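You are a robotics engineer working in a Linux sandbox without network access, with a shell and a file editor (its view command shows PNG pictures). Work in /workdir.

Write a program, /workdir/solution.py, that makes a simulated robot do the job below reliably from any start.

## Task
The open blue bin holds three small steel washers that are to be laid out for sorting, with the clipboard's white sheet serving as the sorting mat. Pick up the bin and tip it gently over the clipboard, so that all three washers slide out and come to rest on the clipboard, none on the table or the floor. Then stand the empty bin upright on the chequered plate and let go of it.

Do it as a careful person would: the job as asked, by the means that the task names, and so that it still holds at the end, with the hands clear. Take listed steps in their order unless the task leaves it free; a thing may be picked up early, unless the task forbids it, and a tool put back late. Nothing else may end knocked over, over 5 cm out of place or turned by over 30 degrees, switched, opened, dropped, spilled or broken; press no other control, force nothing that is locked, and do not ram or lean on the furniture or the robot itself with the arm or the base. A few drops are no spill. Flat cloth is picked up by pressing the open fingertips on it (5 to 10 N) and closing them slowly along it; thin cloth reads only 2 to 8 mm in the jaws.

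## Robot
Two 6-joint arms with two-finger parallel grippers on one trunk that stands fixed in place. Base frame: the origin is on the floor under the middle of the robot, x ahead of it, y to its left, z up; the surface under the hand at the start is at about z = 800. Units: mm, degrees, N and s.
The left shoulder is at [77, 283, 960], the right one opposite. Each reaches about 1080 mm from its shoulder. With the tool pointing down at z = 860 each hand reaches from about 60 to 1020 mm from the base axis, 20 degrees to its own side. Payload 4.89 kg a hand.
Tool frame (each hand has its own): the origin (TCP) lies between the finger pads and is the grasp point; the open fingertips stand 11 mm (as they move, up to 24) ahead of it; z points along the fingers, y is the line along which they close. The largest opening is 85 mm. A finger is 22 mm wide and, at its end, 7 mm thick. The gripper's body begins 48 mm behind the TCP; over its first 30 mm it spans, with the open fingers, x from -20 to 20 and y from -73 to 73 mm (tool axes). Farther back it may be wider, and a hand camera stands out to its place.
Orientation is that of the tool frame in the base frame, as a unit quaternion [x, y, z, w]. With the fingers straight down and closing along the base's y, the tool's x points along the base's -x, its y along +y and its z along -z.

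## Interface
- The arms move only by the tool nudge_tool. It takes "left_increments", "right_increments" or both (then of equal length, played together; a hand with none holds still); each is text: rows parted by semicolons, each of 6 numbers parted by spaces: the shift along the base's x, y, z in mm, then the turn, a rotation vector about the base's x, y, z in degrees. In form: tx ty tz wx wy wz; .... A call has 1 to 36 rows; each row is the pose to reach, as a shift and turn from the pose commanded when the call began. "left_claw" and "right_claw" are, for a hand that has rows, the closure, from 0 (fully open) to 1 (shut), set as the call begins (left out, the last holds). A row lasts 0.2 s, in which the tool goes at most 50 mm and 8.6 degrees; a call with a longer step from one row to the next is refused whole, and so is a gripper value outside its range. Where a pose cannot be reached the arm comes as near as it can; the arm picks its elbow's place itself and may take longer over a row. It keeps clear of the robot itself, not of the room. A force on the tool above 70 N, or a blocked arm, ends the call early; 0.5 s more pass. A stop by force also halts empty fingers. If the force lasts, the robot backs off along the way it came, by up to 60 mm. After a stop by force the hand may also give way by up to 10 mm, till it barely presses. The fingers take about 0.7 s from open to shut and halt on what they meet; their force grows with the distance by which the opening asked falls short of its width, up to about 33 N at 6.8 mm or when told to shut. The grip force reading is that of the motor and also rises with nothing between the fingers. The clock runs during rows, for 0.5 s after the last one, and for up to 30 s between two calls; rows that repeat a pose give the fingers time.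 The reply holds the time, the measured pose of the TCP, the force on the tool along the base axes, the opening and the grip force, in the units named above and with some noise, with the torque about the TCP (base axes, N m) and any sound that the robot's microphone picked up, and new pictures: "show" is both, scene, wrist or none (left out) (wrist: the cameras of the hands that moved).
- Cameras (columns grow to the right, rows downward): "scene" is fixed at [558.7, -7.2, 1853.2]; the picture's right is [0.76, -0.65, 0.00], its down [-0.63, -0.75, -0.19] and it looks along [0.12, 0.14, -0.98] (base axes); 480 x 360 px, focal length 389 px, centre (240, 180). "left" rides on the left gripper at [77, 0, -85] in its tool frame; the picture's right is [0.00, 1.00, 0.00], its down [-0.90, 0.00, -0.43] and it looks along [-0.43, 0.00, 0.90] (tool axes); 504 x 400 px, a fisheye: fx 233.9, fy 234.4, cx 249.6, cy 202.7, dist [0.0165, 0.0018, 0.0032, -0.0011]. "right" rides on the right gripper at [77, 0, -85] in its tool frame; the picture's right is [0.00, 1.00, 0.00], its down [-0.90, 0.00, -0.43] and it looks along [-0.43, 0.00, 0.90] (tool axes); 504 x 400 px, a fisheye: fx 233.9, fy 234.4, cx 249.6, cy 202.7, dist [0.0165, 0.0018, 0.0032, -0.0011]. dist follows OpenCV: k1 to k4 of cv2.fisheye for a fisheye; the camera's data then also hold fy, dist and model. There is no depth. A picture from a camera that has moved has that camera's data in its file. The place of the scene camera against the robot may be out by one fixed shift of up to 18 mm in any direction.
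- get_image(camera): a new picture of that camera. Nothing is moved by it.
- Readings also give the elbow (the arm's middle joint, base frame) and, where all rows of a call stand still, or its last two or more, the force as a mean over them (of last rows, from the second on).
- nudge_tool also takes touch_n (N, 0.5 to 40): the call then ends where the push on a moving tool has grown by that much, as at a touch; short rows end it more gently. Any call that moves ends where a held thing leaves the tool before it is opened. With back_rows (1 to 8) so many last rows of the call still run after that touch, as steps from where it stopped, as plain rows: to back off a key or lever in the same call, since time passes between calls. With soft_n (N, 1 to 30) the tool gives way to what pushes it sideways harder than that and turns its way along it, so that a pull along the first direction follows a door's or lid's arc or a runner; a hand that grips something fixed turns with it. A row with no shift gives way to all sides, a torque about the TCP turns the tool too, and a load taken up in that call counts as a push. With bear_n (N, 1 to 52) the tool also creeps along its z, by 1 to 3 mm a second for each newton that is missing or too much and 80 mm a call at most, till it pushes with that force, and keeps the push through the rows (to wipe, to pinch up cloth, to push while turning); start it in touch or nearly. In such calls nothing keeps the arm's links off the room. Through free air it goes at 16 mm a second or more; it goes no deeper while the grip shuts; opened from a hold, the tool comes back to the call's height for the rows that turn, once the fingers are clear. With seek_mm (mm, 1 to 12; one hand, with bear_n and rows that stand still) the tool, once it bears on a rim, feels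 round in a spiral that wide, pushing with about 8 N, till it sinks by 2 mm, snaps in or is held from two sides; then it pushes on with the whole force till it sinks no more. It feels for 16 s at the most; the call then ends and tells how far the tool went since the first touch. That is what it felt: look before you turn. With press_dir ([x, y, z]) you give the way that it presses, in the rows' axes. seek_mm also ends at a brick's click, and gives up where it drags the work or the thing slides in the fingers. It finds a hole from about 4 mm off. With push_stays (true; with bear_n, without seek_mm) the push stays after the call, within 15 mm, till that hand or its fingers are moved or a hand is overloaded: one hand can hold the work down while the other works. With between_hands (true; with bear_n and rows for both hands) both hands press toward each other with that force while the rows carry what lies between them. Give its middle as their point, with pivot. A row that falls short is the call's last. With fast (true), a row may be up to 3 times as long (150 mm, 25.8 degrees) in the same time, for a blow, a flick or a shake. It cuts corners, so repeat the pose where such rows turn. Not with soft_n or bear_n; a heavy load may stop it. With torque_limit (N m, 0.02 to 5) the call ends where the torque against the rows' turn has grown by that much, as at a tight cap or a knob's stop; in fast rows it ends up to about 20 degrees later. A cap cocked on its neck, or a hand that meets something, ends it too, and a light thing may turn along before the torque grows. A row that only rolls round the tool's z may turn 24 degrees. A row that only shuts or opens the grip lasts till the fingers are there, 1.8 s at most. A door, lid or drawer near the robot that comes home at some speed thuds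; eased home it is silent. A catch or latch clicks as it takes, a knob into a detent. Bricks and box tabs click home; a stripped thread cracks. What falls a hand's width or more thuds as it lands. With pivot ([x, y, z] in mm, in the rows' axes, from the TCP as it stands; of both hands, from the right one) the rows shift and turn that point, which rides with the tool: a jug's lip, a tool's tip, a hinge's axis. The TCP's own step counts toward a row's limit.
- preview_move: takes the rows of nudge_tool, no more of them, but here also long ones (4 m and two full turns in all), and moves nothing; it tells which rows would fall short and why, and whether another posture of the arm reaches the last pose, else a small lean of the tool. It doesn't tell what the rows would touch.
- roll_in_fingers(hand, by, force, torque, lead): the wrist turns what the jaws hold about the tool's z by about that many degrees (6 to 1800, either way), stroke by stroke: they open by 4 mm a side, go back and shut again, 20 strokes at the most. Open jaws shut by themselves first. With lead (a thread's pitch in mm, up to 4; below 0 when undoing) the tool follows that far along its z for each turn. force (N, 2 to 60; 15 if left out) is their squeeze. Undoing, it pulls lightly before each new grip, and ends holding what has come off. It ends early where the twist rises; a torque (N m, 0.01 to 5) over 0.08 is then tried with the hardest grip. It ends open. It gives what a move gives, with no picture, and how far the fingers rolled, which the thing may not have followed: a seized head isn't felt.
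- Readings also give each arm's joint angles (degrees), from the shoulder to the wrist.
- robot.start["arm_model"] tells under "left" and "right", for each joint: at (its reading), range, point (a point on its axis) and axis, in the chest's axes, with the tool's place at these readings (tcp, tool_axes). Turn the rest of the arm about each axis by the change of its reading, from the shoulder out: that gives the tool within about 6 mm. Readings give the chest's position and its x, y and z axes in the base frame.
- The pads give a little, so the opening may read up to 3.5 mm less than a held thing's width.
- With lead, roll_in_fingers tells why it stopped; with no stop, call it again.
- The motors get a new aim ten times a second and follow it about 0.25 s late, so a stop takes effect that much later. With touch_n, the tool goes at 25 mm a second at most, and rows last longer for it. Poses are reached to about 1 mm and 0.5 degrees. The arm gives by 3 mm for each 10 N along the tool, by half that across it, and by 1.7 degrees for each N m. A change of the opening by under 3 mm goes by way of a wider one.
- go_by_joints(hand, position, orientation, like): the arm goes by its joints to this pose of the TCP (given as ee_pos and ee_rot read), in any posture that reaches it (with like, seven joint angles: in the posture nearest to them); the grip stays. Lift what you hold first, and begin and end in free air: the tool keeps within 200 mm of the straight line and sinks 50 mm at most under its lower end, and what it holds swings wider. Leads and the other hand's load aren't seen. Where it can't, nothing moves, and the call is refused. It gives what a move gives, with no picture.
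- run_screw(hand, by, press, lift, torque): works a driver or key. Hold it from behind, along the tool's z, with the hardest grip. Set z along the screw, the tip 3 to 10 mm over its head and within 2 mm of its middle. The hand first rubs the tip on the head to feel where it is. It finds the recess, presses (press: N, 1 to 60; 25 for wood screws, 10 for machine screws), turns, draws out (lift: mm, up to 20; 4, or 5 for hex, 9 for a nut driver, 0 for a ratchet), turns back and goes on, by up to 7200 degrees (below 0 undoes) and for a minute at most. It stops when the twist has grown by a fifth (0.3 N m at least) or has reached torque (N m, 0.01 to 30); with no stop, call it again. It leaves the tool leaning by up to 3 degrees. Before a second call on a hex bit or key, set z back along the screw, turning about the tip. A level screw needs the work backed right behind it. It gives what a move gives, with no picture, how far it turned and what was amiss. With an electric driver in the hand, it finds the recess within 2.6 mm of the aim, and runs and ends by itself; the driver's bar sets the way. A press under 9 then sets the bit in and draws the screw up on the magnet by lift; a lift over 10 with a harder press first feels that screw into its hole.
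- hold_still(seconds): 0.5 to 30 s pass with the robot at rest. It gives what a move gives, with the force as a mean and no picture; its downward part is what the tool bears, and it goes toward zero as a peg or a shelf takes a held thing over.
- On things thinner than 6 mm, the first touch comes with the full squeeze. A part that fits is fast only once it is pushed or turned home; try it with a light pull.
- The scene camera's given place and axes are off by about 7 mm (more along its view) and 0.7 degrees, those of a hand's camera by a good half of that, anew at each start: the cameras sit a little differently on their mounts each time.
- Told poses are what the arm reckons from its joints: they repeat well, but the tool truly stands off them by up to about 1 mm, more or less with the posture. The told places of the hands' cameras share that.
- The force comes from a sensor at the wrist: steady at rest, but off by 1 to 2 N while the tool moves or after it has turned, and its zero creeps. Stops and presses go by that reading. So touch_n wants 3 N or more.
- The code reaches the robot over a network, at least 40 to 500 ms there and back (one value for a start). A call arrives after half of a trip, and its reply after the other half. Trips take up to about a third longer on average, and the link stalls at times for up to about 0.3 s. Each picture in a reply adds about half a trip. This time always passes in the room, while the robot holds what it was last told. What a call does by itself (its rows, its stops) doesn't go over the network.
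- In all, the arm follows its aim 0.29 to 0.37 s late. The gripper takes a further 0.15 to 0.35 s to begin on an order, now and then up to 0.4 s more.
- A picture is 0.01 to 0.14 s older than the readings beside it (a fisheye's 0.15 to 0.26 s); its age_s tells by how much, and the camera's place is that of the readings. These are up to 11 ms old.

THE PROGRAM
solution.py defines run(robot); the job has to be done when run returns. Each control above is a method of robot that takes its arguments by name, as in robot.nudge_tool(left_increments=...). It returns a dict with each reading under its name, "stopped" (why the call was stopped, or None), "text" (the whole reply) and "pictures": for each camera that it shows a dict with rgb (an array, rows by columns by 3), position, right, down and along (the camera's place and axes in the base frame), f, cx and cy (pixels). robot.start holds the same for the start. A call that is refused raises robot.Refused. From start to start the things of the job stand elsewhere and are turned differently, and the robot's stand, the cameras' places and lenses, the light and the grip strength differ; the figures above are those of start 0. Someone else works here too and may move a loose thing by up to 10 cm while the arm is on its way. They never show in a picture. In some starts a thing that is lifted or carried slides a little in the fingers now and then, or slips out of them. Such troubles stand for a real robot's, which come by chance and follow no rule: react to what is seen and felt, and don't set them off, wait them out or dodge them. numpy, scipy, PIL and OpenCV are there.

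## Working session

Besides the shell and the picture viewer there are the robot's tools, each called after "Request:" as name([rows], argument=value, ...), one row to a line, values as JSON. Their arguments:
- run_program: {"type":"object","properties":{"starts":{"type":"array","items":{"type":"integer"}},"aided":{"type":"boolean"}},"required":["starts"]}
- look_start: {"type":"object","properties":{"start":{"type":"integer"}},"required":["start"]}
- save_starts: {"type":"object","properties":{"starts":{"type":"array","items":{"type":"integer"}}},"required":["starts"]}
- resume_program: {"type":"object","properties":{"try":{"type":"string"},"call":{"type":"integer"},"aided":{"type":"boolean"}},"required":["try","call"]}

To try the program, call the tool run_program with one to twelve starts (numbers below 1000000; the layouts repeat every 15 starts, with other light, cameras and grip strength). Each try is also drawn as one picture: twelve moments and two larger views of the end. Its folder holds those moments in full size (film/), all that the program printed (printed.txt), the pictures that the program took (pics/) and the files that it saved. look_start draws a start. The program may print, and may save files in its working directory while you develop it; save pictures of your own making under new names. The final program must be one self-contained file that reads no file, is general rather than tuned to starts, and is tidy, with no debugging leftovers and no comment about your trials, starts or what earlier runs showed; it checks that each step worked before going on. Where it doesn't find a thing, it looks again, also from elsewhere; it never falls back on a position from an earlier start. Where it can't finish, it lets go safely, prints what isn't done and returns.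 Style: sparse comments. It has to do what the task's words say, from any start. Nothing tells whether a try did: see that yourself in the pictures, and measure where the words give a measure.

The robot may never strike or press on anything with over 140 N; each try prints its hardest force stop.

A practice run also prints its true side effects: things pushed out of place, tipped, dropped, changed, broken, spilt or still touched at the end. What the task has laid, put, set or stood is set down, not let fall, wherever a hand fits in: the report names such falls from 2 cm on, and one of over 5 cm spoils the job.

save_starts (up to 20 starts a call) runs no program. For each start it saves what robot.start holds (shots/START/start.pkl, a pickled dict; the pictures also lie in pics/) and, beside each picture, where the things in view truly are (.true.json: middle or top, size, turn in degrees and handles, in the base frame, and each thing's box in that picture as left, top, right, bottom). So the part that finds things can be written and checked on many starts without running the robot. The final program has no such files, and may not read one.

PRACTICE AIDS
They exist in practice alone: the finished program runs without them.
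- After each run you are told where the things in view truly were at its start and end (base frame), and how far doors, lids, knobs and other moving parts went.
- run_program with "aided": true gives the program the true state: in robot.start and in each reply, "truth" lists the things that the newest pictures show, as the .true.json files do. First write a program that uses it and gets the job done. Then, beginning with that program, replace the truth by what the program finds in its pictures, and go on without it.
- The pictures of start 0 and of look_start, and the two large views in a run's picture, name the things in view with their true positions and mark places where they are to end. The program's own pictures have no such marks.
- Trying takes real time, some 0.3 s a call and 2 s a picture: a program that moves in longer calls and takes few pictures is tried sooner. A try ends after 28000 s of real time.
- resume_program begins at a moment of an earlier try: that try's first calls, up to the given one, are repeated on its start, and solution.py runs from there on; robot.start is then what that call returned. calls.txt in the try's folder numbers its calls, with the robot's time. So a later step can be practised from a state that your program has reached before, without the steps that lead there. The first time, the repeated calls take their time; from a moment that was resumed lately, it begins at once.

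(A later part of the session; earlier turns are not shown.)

View /workdir/v/m.png

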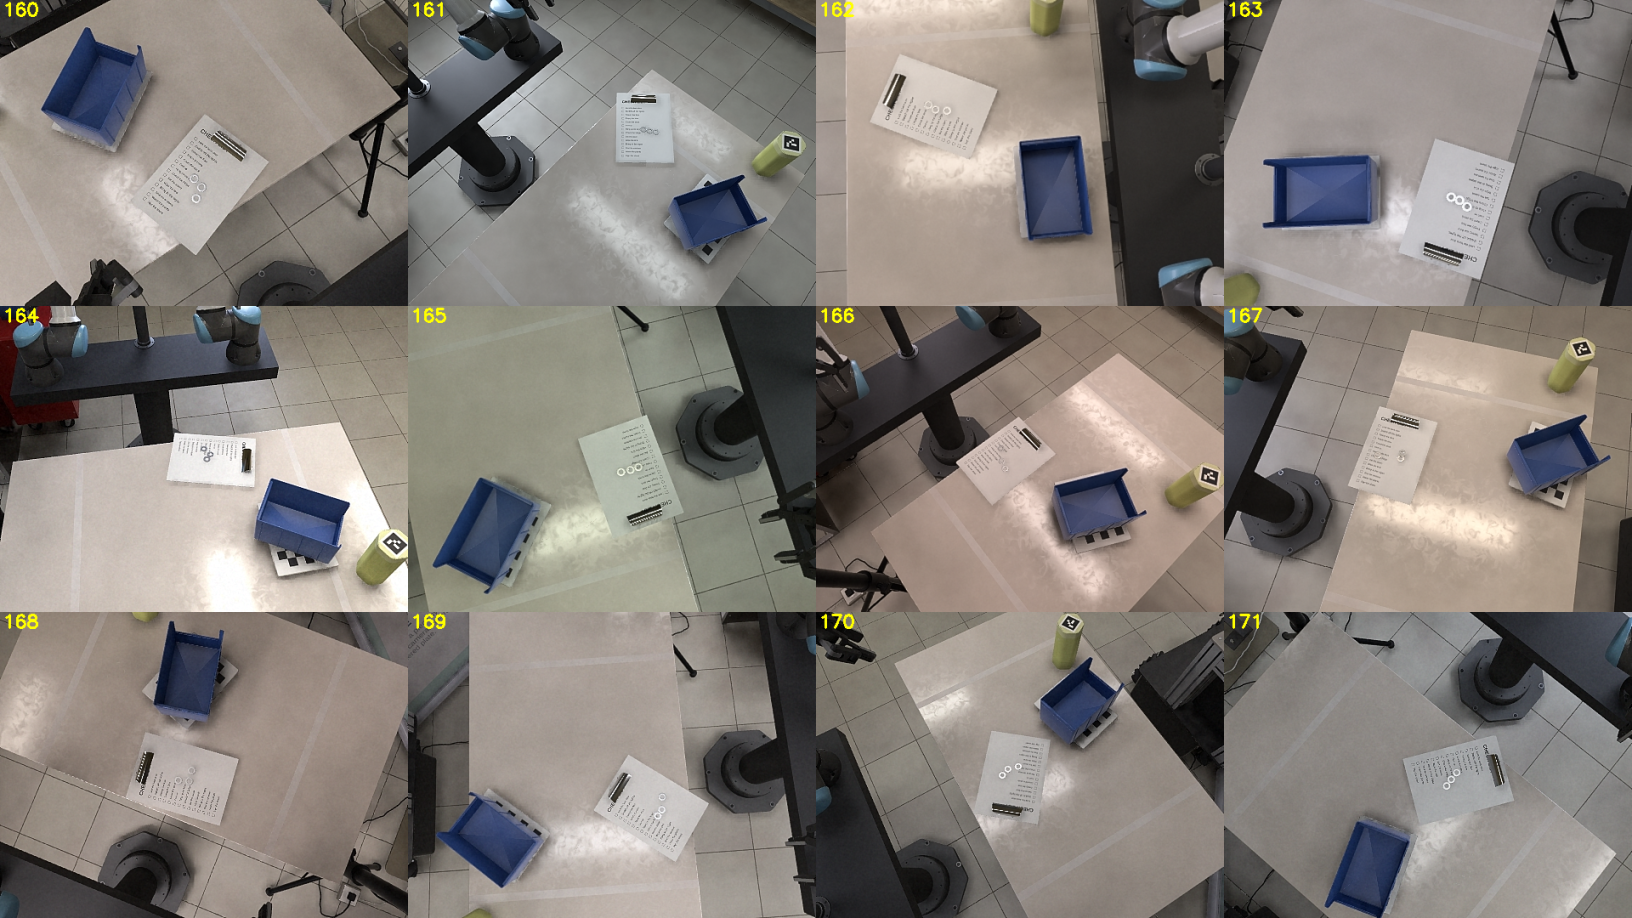

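```bash
cd /workdir && for r in 039_start136 040_start3148 041_start171; do cmp solution.py runs/$r/solution.py && echo "same as $r"; done; grep -n -E "open\(|trace|truth|pickle|print\(" solution.py; grep -n "#" solution.py
```

```text
same as 039_start136
same as 040_start3148
same as 041_start171
1233:        print(f"Stopped: {reason}.")
1235:        print(f"Not done: only {job.washers} of the 3 washers were seen on the clipboard.")
1237:        print("Not done: the bin does not stand on the plate.")
14:SHEET = np.array([105.0, 148.0])  # half sizes; the clip is at the +y end
21:# Bin frame: origin under its middle, x toward the low front wall, z up.
197:DOUBT = 0.35  # taken off a match's score for each view that could see the whole thing
320:        cv2.circle(free, middle, 17, 0, -1)  # this one and its shadow may cover part of the next
484:# The left arm's geometry; the right arm is its mirror image.
492:# Spheres (x, y, z, radius) that cover the column, upper arm, forearm, two wrist links and the hand.
555:# Place along the wall, lean of the tool, and what the poorer hold or view costs.
558:STUCK = 40.0  # cost of a plan that cannot end the job without a new grasp
609:        self.nearest = min(pose[0, 3] for pose in things)  # the table may end just short of this
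784:BRINK, EMPTYING = 76, 114  # tilts at which the front wall still holds the washers back, and lets them go
785:GLANCE = 64  # tilt at which the hand's camera sees past the lip to where they land
786:SURE = 0.25  # score of a flat thing that is seen beyond doubt
798:    # Motion
854:    # Seeing
939:            self.carry([self.held()])  # reads the fingers afresh
960:    # Handling the bin
1009:        # The fingers and the palm tell where the wall and the rim are, and so how far the camera is off.
1085:    # Steps of the job
1207:                self.poured = self.washers >= 3 or self.tips > 3  # else a washer may have stayed in the bin
```

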